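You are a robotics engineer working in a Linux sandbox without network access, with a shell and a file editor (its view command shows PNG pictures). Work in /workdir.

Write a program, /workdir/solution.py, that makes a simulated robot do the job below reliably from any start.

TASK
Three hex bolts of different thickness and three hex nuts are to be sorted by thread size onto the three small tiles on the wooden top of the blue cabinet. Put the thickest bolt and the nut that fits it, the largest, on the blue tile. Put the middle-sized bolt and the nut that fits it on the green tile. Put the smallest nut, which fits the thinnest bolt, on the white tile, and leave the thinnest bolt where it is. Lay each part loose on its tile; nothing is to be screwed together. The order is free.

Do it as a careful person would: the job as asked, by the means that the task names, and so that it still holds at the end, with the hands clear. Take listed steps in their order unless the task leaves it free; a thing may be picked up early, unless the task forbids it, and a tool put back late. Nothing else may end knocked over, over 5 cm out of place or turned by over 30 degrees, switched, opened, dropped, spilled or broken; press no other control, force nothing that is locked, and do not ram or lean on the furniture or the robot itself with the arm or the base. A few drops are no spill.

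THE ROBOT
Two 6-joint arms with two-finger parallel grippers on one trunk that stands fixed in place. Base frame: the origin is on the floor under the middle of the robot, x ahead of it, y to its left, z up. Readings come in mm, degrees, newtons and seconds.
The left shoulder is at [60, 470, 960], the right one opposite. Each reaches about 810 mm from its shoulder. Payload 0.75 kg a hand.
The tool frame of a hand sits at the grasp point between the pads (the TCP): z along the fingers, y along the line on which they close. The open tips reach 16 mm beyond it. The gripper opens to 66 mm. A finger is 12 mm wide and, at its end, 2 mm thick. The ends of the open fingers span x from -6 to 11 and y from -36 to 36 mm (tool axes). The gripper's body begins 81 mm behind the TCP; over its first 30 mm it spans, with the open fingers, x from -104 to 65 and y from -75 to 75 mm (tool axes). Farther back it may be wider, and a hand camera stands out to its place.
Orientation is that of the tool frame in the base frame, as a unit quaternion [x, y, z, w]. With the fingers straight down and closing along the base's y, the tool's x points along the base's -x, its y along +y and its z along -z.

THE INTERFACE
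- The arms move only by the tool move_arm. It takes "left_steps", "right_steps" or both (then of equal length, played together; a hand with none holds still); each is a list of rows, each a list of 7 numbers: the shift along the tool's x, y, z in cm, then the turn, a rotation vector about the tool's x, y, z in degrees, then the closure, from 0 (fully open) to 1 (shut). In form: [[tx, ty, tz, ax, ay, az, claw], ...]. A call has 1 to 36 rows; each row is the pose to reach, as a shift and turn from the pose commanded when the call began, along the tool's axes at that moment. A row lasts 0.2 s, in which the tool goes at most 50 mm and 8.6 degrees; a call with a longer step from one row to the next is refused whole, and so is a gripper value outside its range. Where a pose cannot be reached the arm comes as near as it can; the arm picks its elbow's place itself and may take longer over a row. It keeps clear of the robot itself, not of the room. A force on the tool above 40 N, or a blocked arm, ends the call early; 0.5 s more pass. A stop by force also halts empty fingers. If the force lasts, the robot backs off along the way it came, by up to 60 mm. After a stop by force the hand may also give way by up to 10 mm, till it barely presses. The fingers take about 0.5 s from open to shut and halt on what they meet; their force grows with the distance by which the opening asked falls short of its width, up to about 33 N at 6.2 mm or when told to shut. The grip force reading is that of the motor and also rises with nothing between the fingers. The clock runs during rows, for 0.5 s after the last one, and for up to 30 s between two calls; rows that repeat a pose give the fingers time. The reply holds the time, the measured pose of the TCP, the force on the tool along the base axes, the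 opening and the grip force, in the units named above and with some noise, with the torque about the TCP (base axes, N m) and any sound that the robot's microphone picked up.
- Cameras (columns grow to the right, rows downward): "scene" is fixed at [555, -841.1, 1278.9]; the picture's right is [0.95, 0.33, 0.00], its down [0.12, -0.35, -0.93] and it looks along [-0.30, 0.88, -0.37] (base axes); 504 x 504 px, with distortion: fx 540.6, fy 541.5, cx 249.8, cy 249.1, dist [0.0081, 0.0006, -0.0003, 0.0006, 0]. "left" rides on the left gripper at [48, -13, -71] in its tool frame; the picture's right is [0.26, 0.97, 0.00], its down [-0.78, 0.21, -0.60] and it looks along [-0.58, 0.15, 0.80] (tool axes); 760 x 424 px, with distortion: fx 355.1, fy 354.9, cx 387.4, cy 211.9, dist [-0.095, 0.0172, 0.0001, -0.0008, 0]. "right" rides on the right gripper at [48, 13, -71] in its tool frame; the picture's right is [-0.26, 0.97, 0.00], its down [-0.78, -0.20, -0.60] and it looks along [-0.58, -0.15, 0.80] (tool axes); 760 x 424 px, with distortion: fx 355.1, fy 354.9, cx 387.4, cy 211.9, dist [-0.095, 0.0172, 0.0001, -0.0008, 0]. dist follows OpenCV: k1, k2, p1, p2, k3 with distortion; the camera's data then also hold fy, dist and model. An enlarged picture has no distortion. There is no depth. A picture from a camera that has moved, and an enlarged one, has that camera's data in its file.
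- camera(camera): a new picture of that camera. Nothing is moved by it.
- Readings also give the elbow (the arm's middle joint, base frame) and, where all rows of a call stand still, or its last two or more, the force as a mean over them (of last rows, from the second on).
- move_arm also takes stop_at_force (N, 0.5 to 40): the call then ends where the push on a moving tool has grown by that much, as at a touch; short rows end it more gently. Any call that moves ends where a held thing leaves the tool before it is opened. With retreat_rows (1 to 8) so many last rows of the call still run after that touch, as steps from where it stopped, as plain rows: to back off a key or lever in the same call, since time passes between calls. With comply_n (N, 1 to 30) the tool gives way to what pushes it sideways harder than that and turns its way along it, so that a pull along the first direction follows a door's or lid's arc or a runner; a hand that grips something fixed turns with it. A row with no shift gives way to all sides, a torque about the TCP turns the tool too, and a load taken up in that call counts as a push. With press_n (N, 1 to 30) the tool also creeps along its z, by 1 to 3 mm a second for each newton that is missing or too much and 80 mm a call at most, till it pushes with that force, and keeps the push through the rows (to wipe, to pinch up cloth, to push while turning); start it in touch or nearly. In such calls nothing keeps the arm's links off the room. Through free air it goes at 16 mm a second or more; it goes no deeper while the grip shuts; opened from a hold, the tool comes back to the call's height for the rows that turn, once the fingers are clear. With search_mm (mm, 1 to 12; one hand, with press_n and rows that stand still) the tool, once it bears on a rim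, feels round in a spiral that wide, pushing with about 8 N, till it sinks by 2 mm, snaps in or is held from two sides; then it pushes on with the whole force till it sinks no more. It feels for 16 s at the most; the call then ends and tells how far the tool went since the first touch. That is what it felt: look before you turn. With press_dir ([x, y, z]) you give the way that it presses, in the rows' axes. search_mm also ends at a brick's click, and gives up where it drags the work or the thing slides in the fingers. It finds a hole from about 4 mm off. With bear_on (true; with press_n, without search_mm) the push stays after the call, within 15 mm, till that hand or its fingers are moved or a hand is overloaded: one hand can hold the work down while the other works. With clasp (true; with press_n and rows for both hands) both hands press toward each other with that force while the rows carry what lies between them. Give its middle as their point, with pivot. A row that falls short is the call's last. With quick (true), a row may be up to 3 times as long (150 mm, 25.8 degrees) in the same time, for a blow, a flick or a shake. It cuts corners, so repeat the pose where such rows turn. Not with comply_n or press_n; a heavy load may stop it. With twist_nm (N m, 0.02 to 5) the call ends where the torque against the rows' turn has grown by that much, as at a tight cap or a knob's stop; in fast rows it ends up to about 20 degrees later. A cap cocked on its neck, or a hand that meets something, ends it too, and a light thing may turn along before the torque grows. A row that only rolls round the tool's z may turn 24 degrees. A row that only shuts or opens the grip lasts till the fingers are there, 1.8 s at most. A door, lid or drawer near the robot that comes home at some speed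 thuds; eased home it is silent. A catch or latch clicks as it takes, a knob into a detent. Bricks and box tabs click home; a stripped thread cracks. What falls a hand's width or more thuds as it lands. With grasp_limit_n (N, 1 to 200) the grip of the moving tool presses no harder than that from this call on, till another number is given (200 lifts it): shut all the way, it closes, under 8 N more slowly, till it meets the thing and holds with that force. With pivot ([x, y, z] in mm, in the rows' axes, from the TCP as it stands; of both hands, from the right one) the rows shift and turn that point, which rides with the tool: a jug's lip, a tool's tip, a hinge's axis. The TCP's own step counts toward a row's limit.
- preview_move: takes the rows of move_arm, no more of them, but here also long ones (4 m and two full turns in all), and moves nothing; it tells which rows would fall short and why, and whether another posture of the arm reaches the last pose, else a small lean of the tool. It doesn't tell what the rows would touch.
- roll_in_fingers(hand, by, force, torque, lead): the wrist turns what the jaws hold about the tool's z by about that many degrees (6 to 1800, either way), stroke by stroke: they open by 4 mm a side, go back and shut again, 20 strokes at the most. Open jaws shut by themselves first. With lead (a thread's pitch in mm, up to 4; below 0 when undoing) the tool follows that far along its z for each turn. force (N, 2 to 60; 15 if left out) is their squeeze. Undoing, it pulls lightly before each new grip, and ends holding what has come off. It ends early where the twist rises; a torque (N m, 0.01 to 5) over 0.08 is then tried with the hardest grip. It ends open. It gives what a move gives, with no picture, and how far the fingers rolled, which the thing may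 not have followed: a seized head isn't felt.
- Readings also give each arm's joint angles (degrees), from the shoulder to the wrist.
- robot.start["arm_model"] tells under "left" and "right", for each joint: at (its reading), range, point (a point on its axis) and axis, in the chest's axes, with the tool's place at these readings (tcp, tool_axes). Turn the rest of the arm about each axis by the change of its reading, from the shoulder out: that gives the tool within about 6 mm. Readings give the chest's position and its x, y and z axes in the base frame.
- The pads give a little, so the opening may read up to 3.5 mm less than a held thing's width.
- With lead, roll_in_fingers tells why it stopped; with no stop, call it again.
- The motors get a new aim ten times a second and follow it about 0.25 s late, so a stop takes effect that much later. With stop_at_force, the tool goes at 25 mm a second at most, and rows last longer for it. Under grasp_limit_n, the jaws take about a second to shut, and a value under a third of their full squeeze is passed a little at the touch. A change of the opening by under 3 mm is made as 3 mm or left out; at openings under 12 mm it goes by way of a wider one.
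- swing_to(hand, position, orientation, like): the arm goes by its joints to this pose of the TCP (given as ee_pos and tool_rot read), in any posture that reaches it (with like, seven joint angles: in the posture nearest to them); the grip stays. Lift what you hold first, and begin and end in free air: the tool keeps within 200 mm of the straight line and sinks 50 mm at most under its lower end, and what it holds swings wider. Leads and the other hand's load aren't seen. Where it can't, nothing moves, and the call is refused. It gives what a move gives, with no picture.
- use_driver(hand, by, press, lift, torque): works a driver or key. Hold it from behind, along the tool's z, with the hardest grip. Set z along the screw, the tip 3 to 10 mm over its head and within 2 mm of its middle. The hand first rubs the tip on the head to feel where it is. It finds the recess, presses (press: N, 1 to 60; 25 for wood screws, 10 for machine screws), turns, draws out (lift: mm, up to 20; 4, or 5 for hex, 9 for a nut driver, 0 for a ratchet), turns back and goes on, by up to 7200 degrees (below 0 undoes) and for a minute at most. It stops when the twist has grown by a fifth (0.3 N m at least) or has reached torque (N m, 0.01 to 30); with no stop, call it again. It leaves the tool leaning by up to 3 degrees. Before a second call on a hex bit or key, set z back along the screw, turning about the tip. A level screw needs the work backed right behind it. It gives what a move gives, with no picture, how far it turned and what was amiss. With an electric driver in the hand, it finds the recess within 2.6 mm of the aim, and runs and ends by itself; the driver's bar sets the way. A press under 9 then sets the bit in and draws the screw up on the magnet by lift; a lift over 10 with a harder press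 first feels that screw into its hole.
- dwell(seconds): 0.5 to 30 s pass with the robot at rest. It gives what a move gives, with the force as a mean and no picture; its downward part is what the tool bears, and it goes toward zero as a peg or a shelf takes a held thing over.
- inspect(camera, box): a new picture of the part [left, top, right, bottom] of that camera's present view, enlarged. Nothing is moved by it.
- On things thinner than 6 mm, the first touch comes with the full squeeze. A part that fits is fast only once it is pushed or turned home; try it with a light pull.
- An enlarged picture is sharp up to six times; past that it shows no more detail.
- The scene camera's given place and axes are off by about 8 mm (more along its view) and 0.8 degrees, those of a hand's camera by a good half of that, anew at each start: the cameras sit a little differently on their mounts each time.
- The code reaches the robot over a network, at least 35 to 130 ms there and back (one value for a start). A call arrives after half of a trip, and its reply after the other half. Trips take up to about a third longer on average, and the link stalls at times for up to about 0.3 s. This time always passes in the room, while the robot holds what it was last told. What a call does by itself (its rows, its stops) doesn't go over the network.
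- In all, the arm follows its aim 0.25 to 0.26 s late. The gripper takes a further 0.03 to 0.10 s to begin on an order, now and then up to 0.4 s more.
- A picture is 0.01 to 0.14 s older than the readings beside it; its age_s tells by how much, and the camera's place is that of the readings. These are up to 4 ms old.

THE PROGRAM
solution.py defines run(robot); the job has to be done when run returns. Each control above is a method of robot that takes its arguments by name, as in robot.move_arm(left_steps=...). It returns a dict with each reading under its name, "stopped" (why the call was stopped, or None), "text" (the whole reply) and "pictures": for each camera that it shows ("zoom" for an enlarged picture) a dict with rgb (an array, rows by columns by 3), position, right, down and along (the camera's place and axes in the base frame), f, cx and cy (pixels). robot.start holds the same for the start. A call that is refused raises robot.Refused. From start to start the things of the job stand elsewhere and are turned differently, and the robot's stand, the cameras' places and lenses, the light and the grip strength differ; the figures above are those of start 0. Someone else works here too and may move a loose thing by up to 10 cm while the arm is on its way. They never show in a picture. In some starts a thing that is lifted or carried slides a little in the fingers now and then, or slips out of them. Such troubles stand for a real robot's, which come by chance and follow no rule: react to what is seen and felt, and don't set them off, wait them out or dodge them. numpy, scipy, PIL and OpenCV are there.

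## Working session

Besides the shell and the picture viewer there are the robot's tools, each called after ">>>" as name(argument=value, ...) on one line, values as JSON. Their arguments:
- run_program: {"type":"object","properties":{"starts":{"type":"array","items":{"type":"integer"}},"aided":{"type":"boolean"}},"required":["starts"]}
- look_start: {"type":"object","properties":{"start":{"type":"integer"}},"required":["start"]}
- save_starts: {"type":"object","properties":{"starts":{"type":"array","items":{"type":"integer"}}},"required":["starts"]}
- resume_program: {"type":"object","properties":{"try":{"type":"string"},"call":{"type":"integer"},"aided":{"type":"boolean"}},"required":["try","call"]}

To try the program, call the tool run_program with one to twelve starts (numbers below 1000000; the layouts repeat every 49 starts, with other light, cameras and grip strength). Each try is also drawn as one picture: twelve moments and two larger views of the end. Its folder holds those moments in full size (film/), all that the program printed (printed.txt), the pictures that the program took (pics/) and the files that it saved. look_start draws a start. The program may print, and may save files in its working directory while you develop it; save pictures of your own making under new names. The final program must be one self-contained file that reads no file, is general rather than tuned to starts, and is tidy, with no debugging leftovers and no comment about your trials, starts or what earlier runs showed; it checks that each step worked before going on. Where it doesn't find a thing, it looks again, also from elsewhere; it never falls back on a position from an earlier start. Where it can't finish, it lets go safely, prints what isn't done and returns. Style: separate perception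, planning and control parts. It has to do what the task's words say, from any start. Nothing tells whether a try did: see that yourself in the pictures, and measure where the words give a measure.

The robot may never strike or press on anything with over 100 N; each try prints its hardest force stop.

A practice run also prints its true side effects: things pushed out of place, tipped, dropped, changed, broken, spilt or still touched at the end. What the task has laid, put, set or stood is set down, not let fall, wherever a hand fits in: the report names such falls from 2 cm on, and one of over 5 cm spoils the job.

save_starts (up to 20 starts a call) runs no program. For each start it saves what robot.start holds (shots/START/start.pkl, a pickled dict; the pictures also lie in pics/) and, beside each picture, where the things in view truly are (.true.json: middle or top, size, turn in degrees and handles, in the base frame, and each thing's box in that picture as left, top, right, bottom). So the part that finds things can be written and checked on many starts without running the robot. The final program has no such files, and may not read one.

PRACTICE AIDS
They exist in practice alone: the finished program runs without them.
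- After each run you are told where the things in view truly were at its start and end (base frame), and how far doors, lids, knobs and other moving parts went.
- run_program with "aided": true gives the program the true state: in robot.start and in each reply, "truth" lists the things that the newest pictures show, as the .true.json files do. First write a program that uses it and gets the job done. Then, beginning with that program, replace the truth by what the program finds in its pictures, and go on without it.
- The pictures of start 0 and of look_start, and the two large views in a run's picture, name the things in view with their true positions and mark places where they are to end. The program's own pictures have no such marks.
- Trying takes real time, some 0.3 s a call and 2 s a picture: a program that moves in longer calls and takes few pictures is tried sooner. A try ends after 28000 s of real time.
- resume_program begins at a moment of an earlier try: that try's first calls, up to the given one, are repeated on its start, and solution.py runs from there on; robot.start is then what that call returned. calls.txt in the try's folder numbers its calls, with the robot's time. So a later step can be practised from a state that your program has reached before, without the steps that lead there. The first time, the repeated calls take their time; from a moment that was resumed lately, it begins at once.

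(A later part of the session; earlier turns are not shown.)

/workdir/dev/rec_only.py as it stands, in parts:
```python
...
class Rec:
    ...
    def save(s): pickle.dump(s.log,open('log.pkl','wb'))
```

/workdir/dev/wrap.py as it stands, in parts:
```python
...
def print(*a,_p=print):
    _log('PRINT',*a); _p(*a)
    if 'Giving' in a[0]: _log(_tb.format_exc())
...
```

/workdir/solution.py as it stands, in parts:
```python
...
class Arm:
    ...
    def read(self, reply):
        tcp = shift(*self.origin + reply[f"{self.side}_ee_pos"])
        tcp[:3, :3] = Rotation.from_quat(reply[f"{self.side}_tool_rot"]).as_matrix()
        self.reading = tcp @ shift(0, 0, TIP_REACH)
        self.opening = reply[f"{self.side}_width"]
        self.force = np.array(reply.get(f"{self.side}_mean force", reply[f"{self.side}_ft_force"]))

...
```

```bash
cd /workdir && md5sum solution.py && wc -l solution.py && python -c "import ast;ast.parse(open('solution.py').read());print('ok')" && grep -nE "open\(|pickle|imwrite|\.save\(|truth|np\.load" solution.py; ls; ls -d */*030* */*/*030* 2>/dev/null | head -20
```

```text
daec336871a98bd27615bd34f10d4209  solution.py
1713 solution.py
ok
dev
pics
runs
shots
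solution.py
start0
runs/011_start1030
runs/030_start105206
runs/030_start216394
runs/030_start327457
runs/030_start44
runs/030_start45
runs/030_start46
runs/030_start47
runs/030_start48
runs/030_start61282
runs/030_start72351
runs/030_start83430
runs/030_start94114
shots/10300
shots/20300
shots/30300
```

```bash
cd /workdir && ls runs/030_start44 runs/030_start44/film && for d in runs/030_*; do echo "== $d"; cat $d/printed.txt | tail -5; done
```

```text
runs/030_start44:
calls.txt
film
film.png
pics
printed.txt
solution.py

runs/030_start44/film:
00_0s.png
01_20s.png
02_57s.png
03_85s.png
04_105s.png
05_149s.png
06_176s.png
07_222s.png
08_264s.png
09_330s.png
10_384s.png
11_458s.png
== runs/030_start105206
== runs/030_start216394
== runs/030_start327457
== runs/030_start44
== runs/030_start45
== runs/030_start46
== runs/030_start47
== runs/030_start48
== runs/030_start61282
== runs/030_start72351
M10 bolt: it lies well off its charted place; looking again.
== runs/030_start83430
== runs/030_start94114
```

View /workdir/runs/030_start44/film.png

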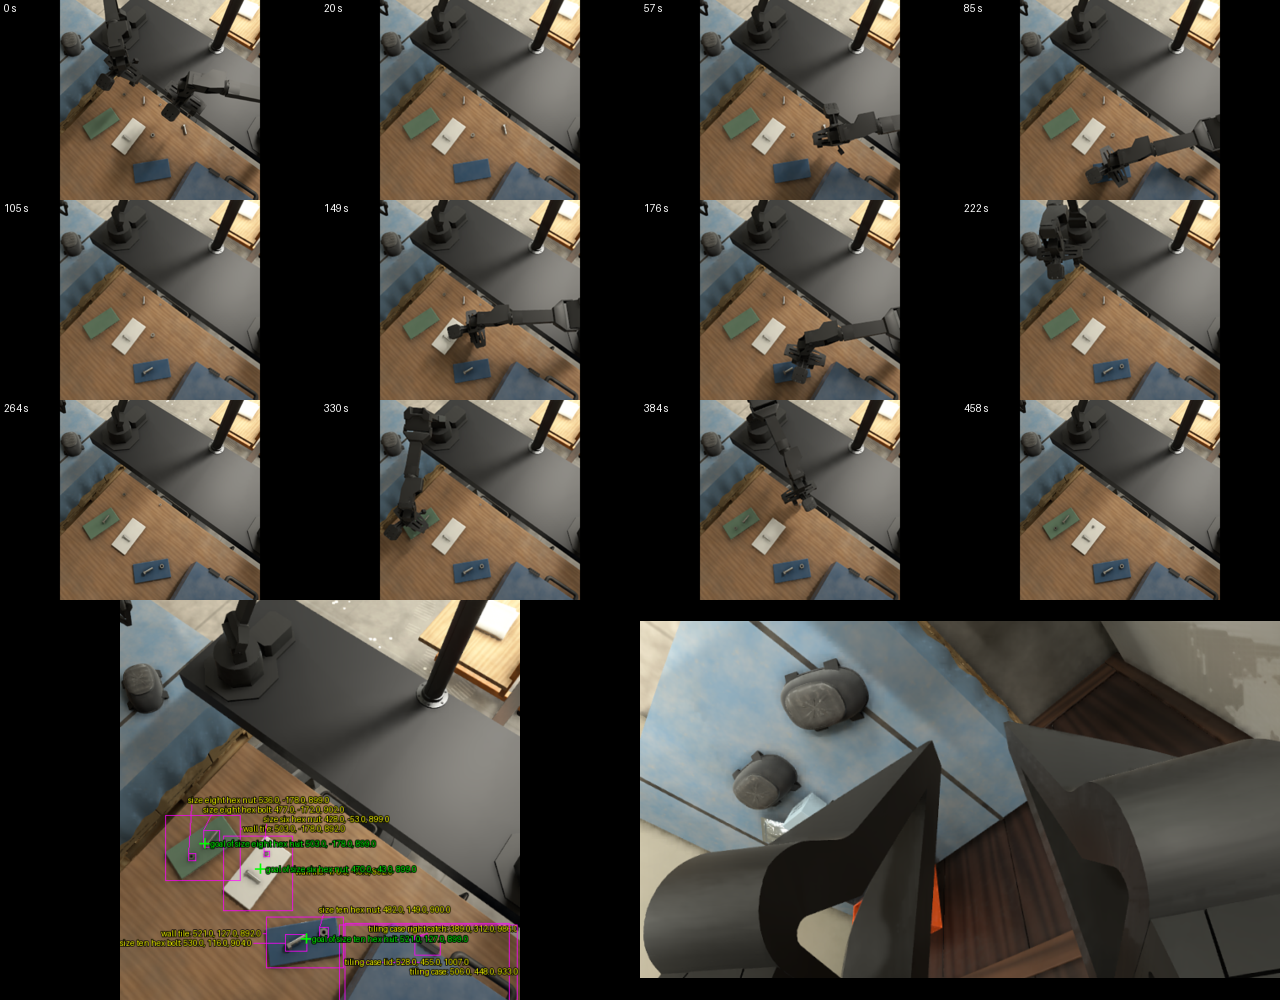

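```bash
cd /workdir && python -c "
from PIL import Image;import glob
for d in sorted(glob.glob('runs/030_*')):
    print(d, Image.open(d+'/film.png').size, sorted(glob.glob(d+'/pics/*.png'))[-3:])
"; md5sum runs/030_*/solution.py | cut -c1-32 | uniq -c
```

```text
runs/030_start105206 (1280, 1000) ['runs/030_start105206/pics/238_zoom.png', 'runs/030_start105206/pics/239_zoom.png', 'runs/030_start105206/pics/240_zoom.png']
runs/030_start216394 (1280, 1000) ['runs/030_start216394/pics/273_zoom.png', 'runs/030_start216394/pics/274_zoom.png', 'runs/030_start216394/pics/275_zoom.png']
runs/030_start327457 (1280, 1000) ['runs/030_start327457/pics/247_zoom.png', 'runs/030_start327457/pics/248_zoom.png', 'runs/030_start327457/pics/249_zoom.png']
runs/030_start44 (1280, 1000) ['runs/030_start44/pics/244_zoom.png', 'runs/030_start44/pics/246_zoom.png', 'runs/030_start44/pics/247_zoom.png']
runs/030_start45 (1280, 1000) ['runs/030_start45/pics/234_zoom.png', 'runs/030_start45/pics/235_zoom.png', 'runs/030_start45/pics/236_zoom.png']
runs/030_start46 (1280, 1000) ['runs/030_start46/pics/234_zoom.png', 'runs/030_start46/pics/235_zoom.png', 'runs/030_start46/pics/236_zoom.png']
runs/030_start47 (1280, 1000) ['runs/030_start47/pics/233_zoom.png', 'runs/030_start47/pics/234_zoom.png', 'runs/030_start47/pics/235_zoom.png']
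runs/030_start48 (1280, 1000) ['runs/030_start48/pics/236_zoom.png', 'runs/030_start48/pics/237_zoom.png', 'runs/030_start48/pics/238_zoom.png']
runs/030_start61282 (1280, 1000) ['runs/030_start61282/pics/236_zoom.png', 'runs/030_start61282/pics/237_zoom.png', 'runs/030_start61282/pics/238_zoom.png']
runs/030_start72351 (1280, 1000) ['runs/030_start72351/pics/347_left.png', 'runs/030_start72351/pics/348_zoom.png', 'runs/030_start72351/pics/349_zoom.png']
runs/030_start83430 (1280, 1000) ['runs/030_start83430/pics/320_right.png', 'runs/030_start83430/pics/321_zoom.png', 'runs/030_start83430/pics/322_zoom.png']
runs/030_start94114 (1280, 1000) ['runs/030_start94114/pics/345_zoom.png', 'runs/030_start94114/pics/346_zoom.png', 'runs/030_start94114/pics/347_zoom.png']
     12 daec336871a98bd27615bd34f10d4209
```

```bash
cd /workdir && python -c "
from PIL import Image, ImageDraw;import glob
ds=sorted(glob.glob('runs/030_*'))
S=400
for k in range(2):
    M=Image.new('RGB',(4*S,3*S))
    for i,d in enumerate(ds[6*k:6*k+6]):
        fs=sorted(glob.glob(d+'/film/*.png'))
        for j,f in enumerate((fs[1],fs[-1])):
            im=Image.open(f).convert('RGB').resize((S,S),Image.LANCZOS)
            dr=ImageDraw.Draw(im); dr.rectangle((0,0,190,14),fill='black'); dr.text((3,1),d.split('_')[-1]+' '+f.split('/')[-1],fill='yellow')
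            M.paste(im,(((i%2)*2+j)*S,(i//2)*S))
    M.save(f'dev/final_montage_{k}.png')
"
```

```text
(no output)
```

View /workdir/dev/final_montage_0.png

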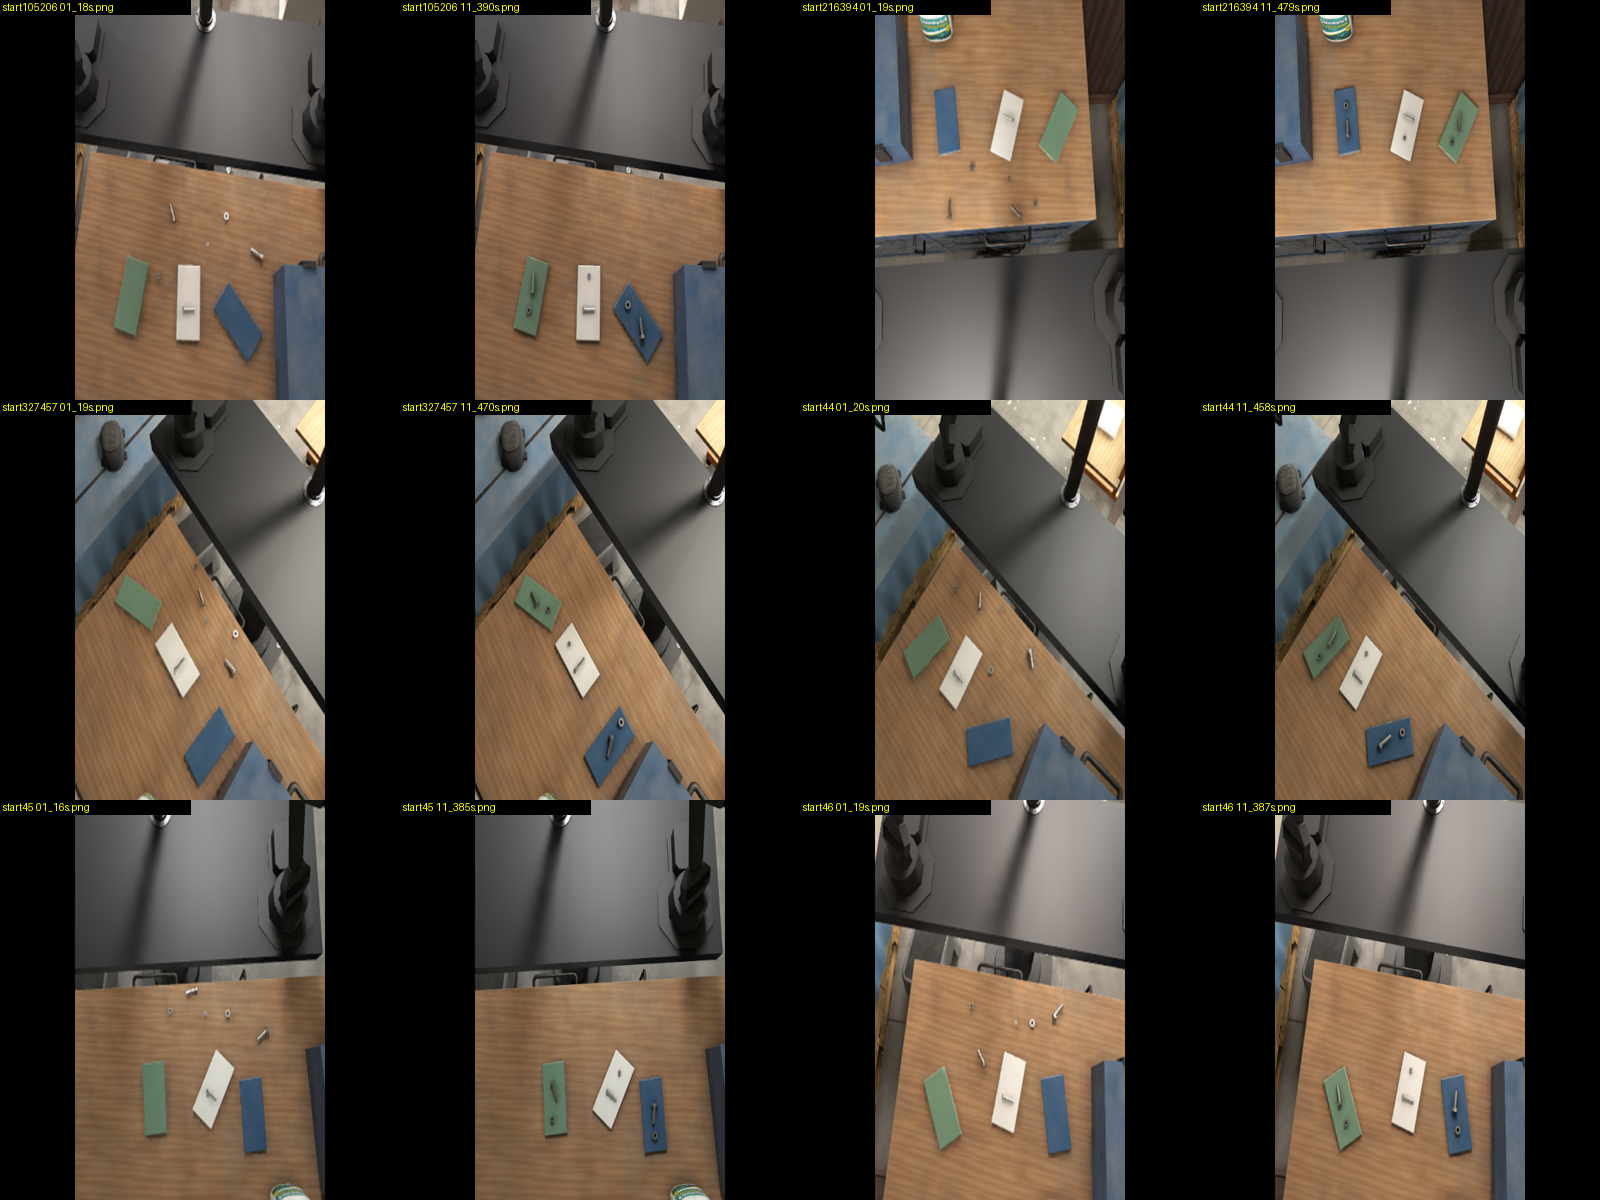

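View /workdir/dev/final_montage_1.png

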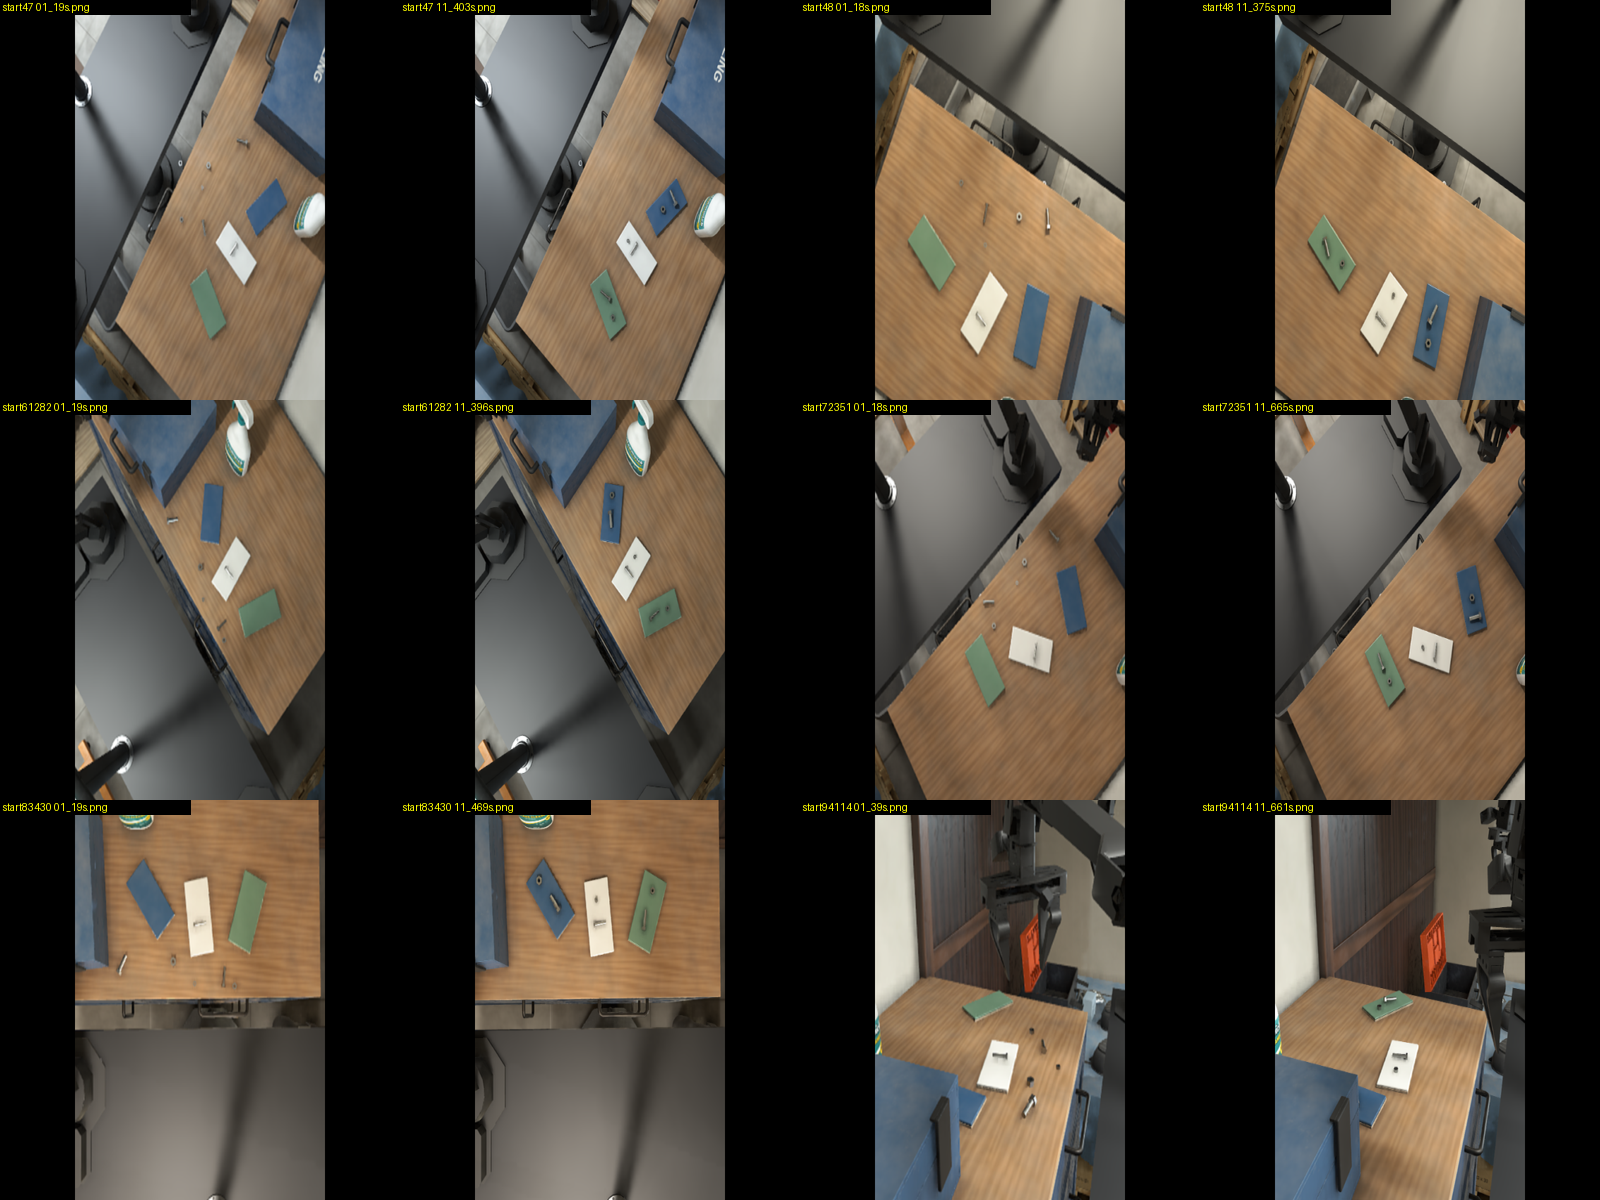

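```bash
cd /workdir && python -c "
from PIL import Image, ImageDraw;import glob
fs=[f for f in sorted(glob.glob('runs/030_start94114/pics/*.png')) if 'left' in f or 'right' in f][-6:]
M=Image.new('RGB',(1520,424*3))
for i,f in enumerate(fs):
    im=Image.open(f).convert('RGB').resize((760,424))
    ImageDraw.Draw(im).text((3,1),f.split('/')[-1],fill='yellow')
    M.paste(im,((i%2)*760,(i//2)*424))
M.save('dev/final_94114.png')
"
```

```text
(no output)
```

View /workdir/dev/final_94114.png

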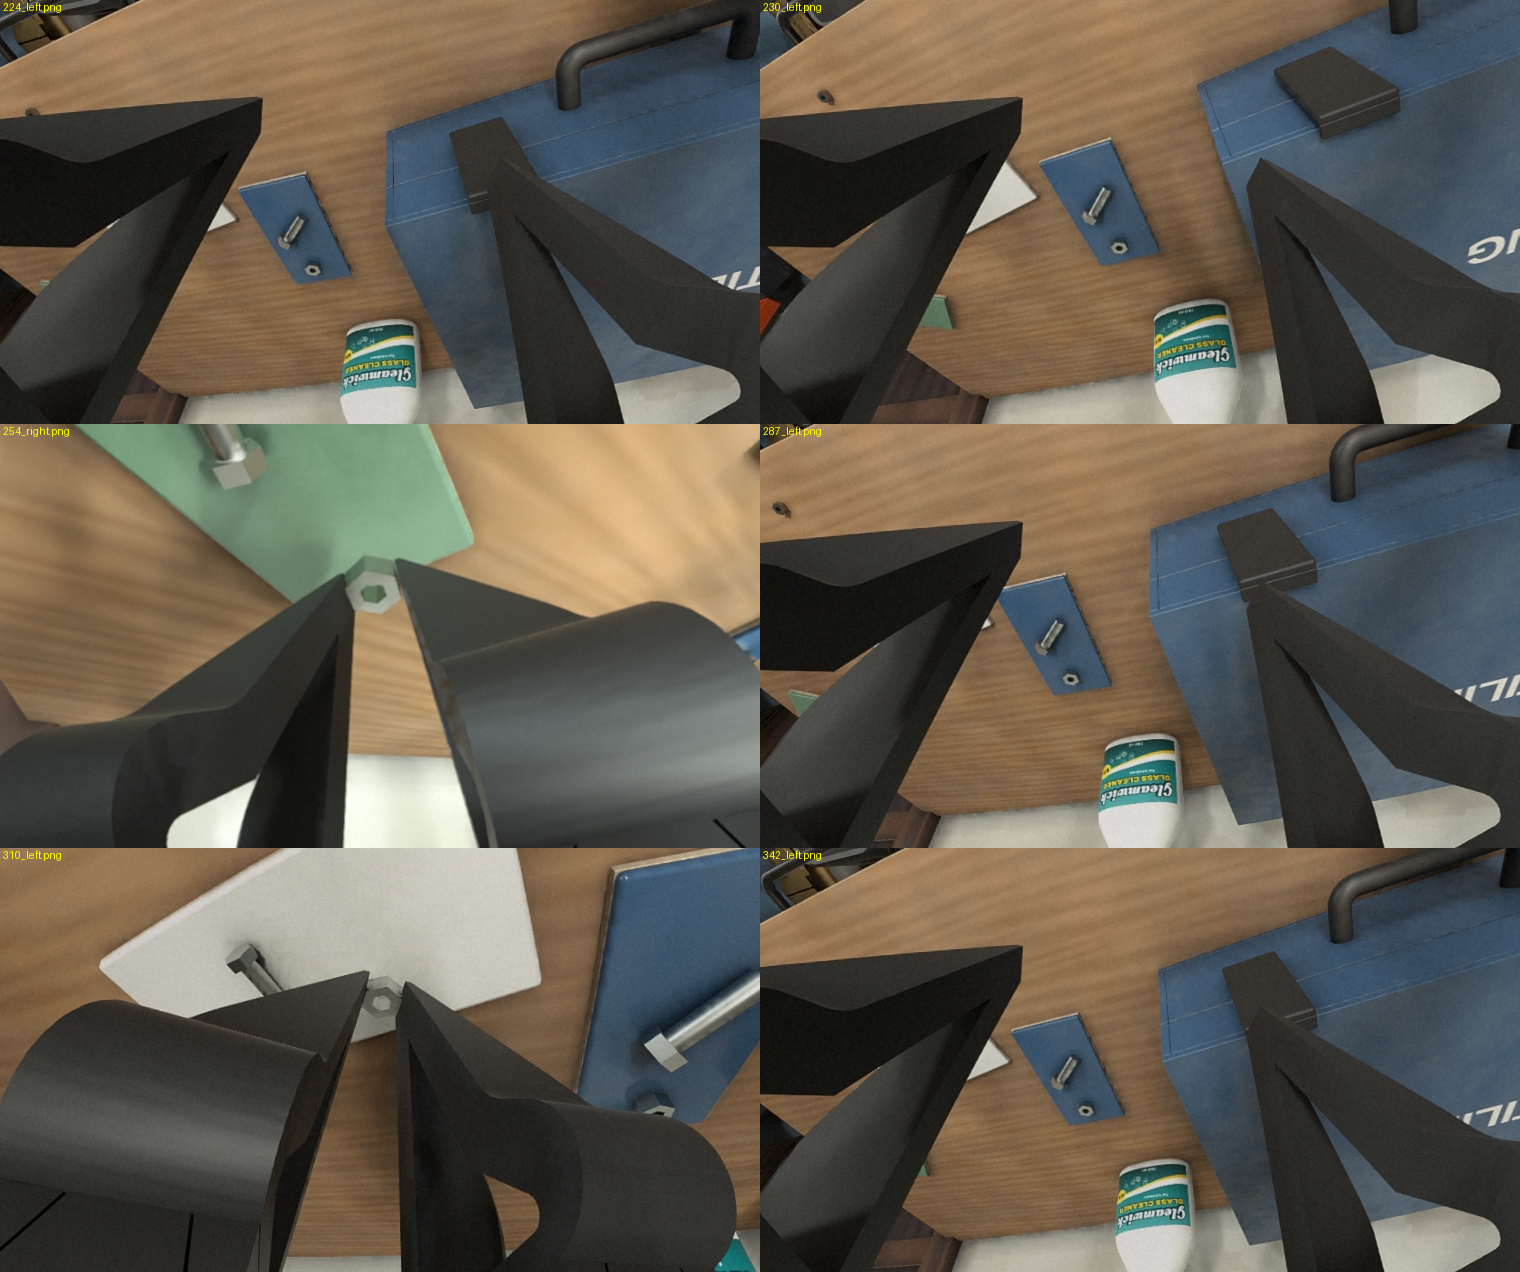

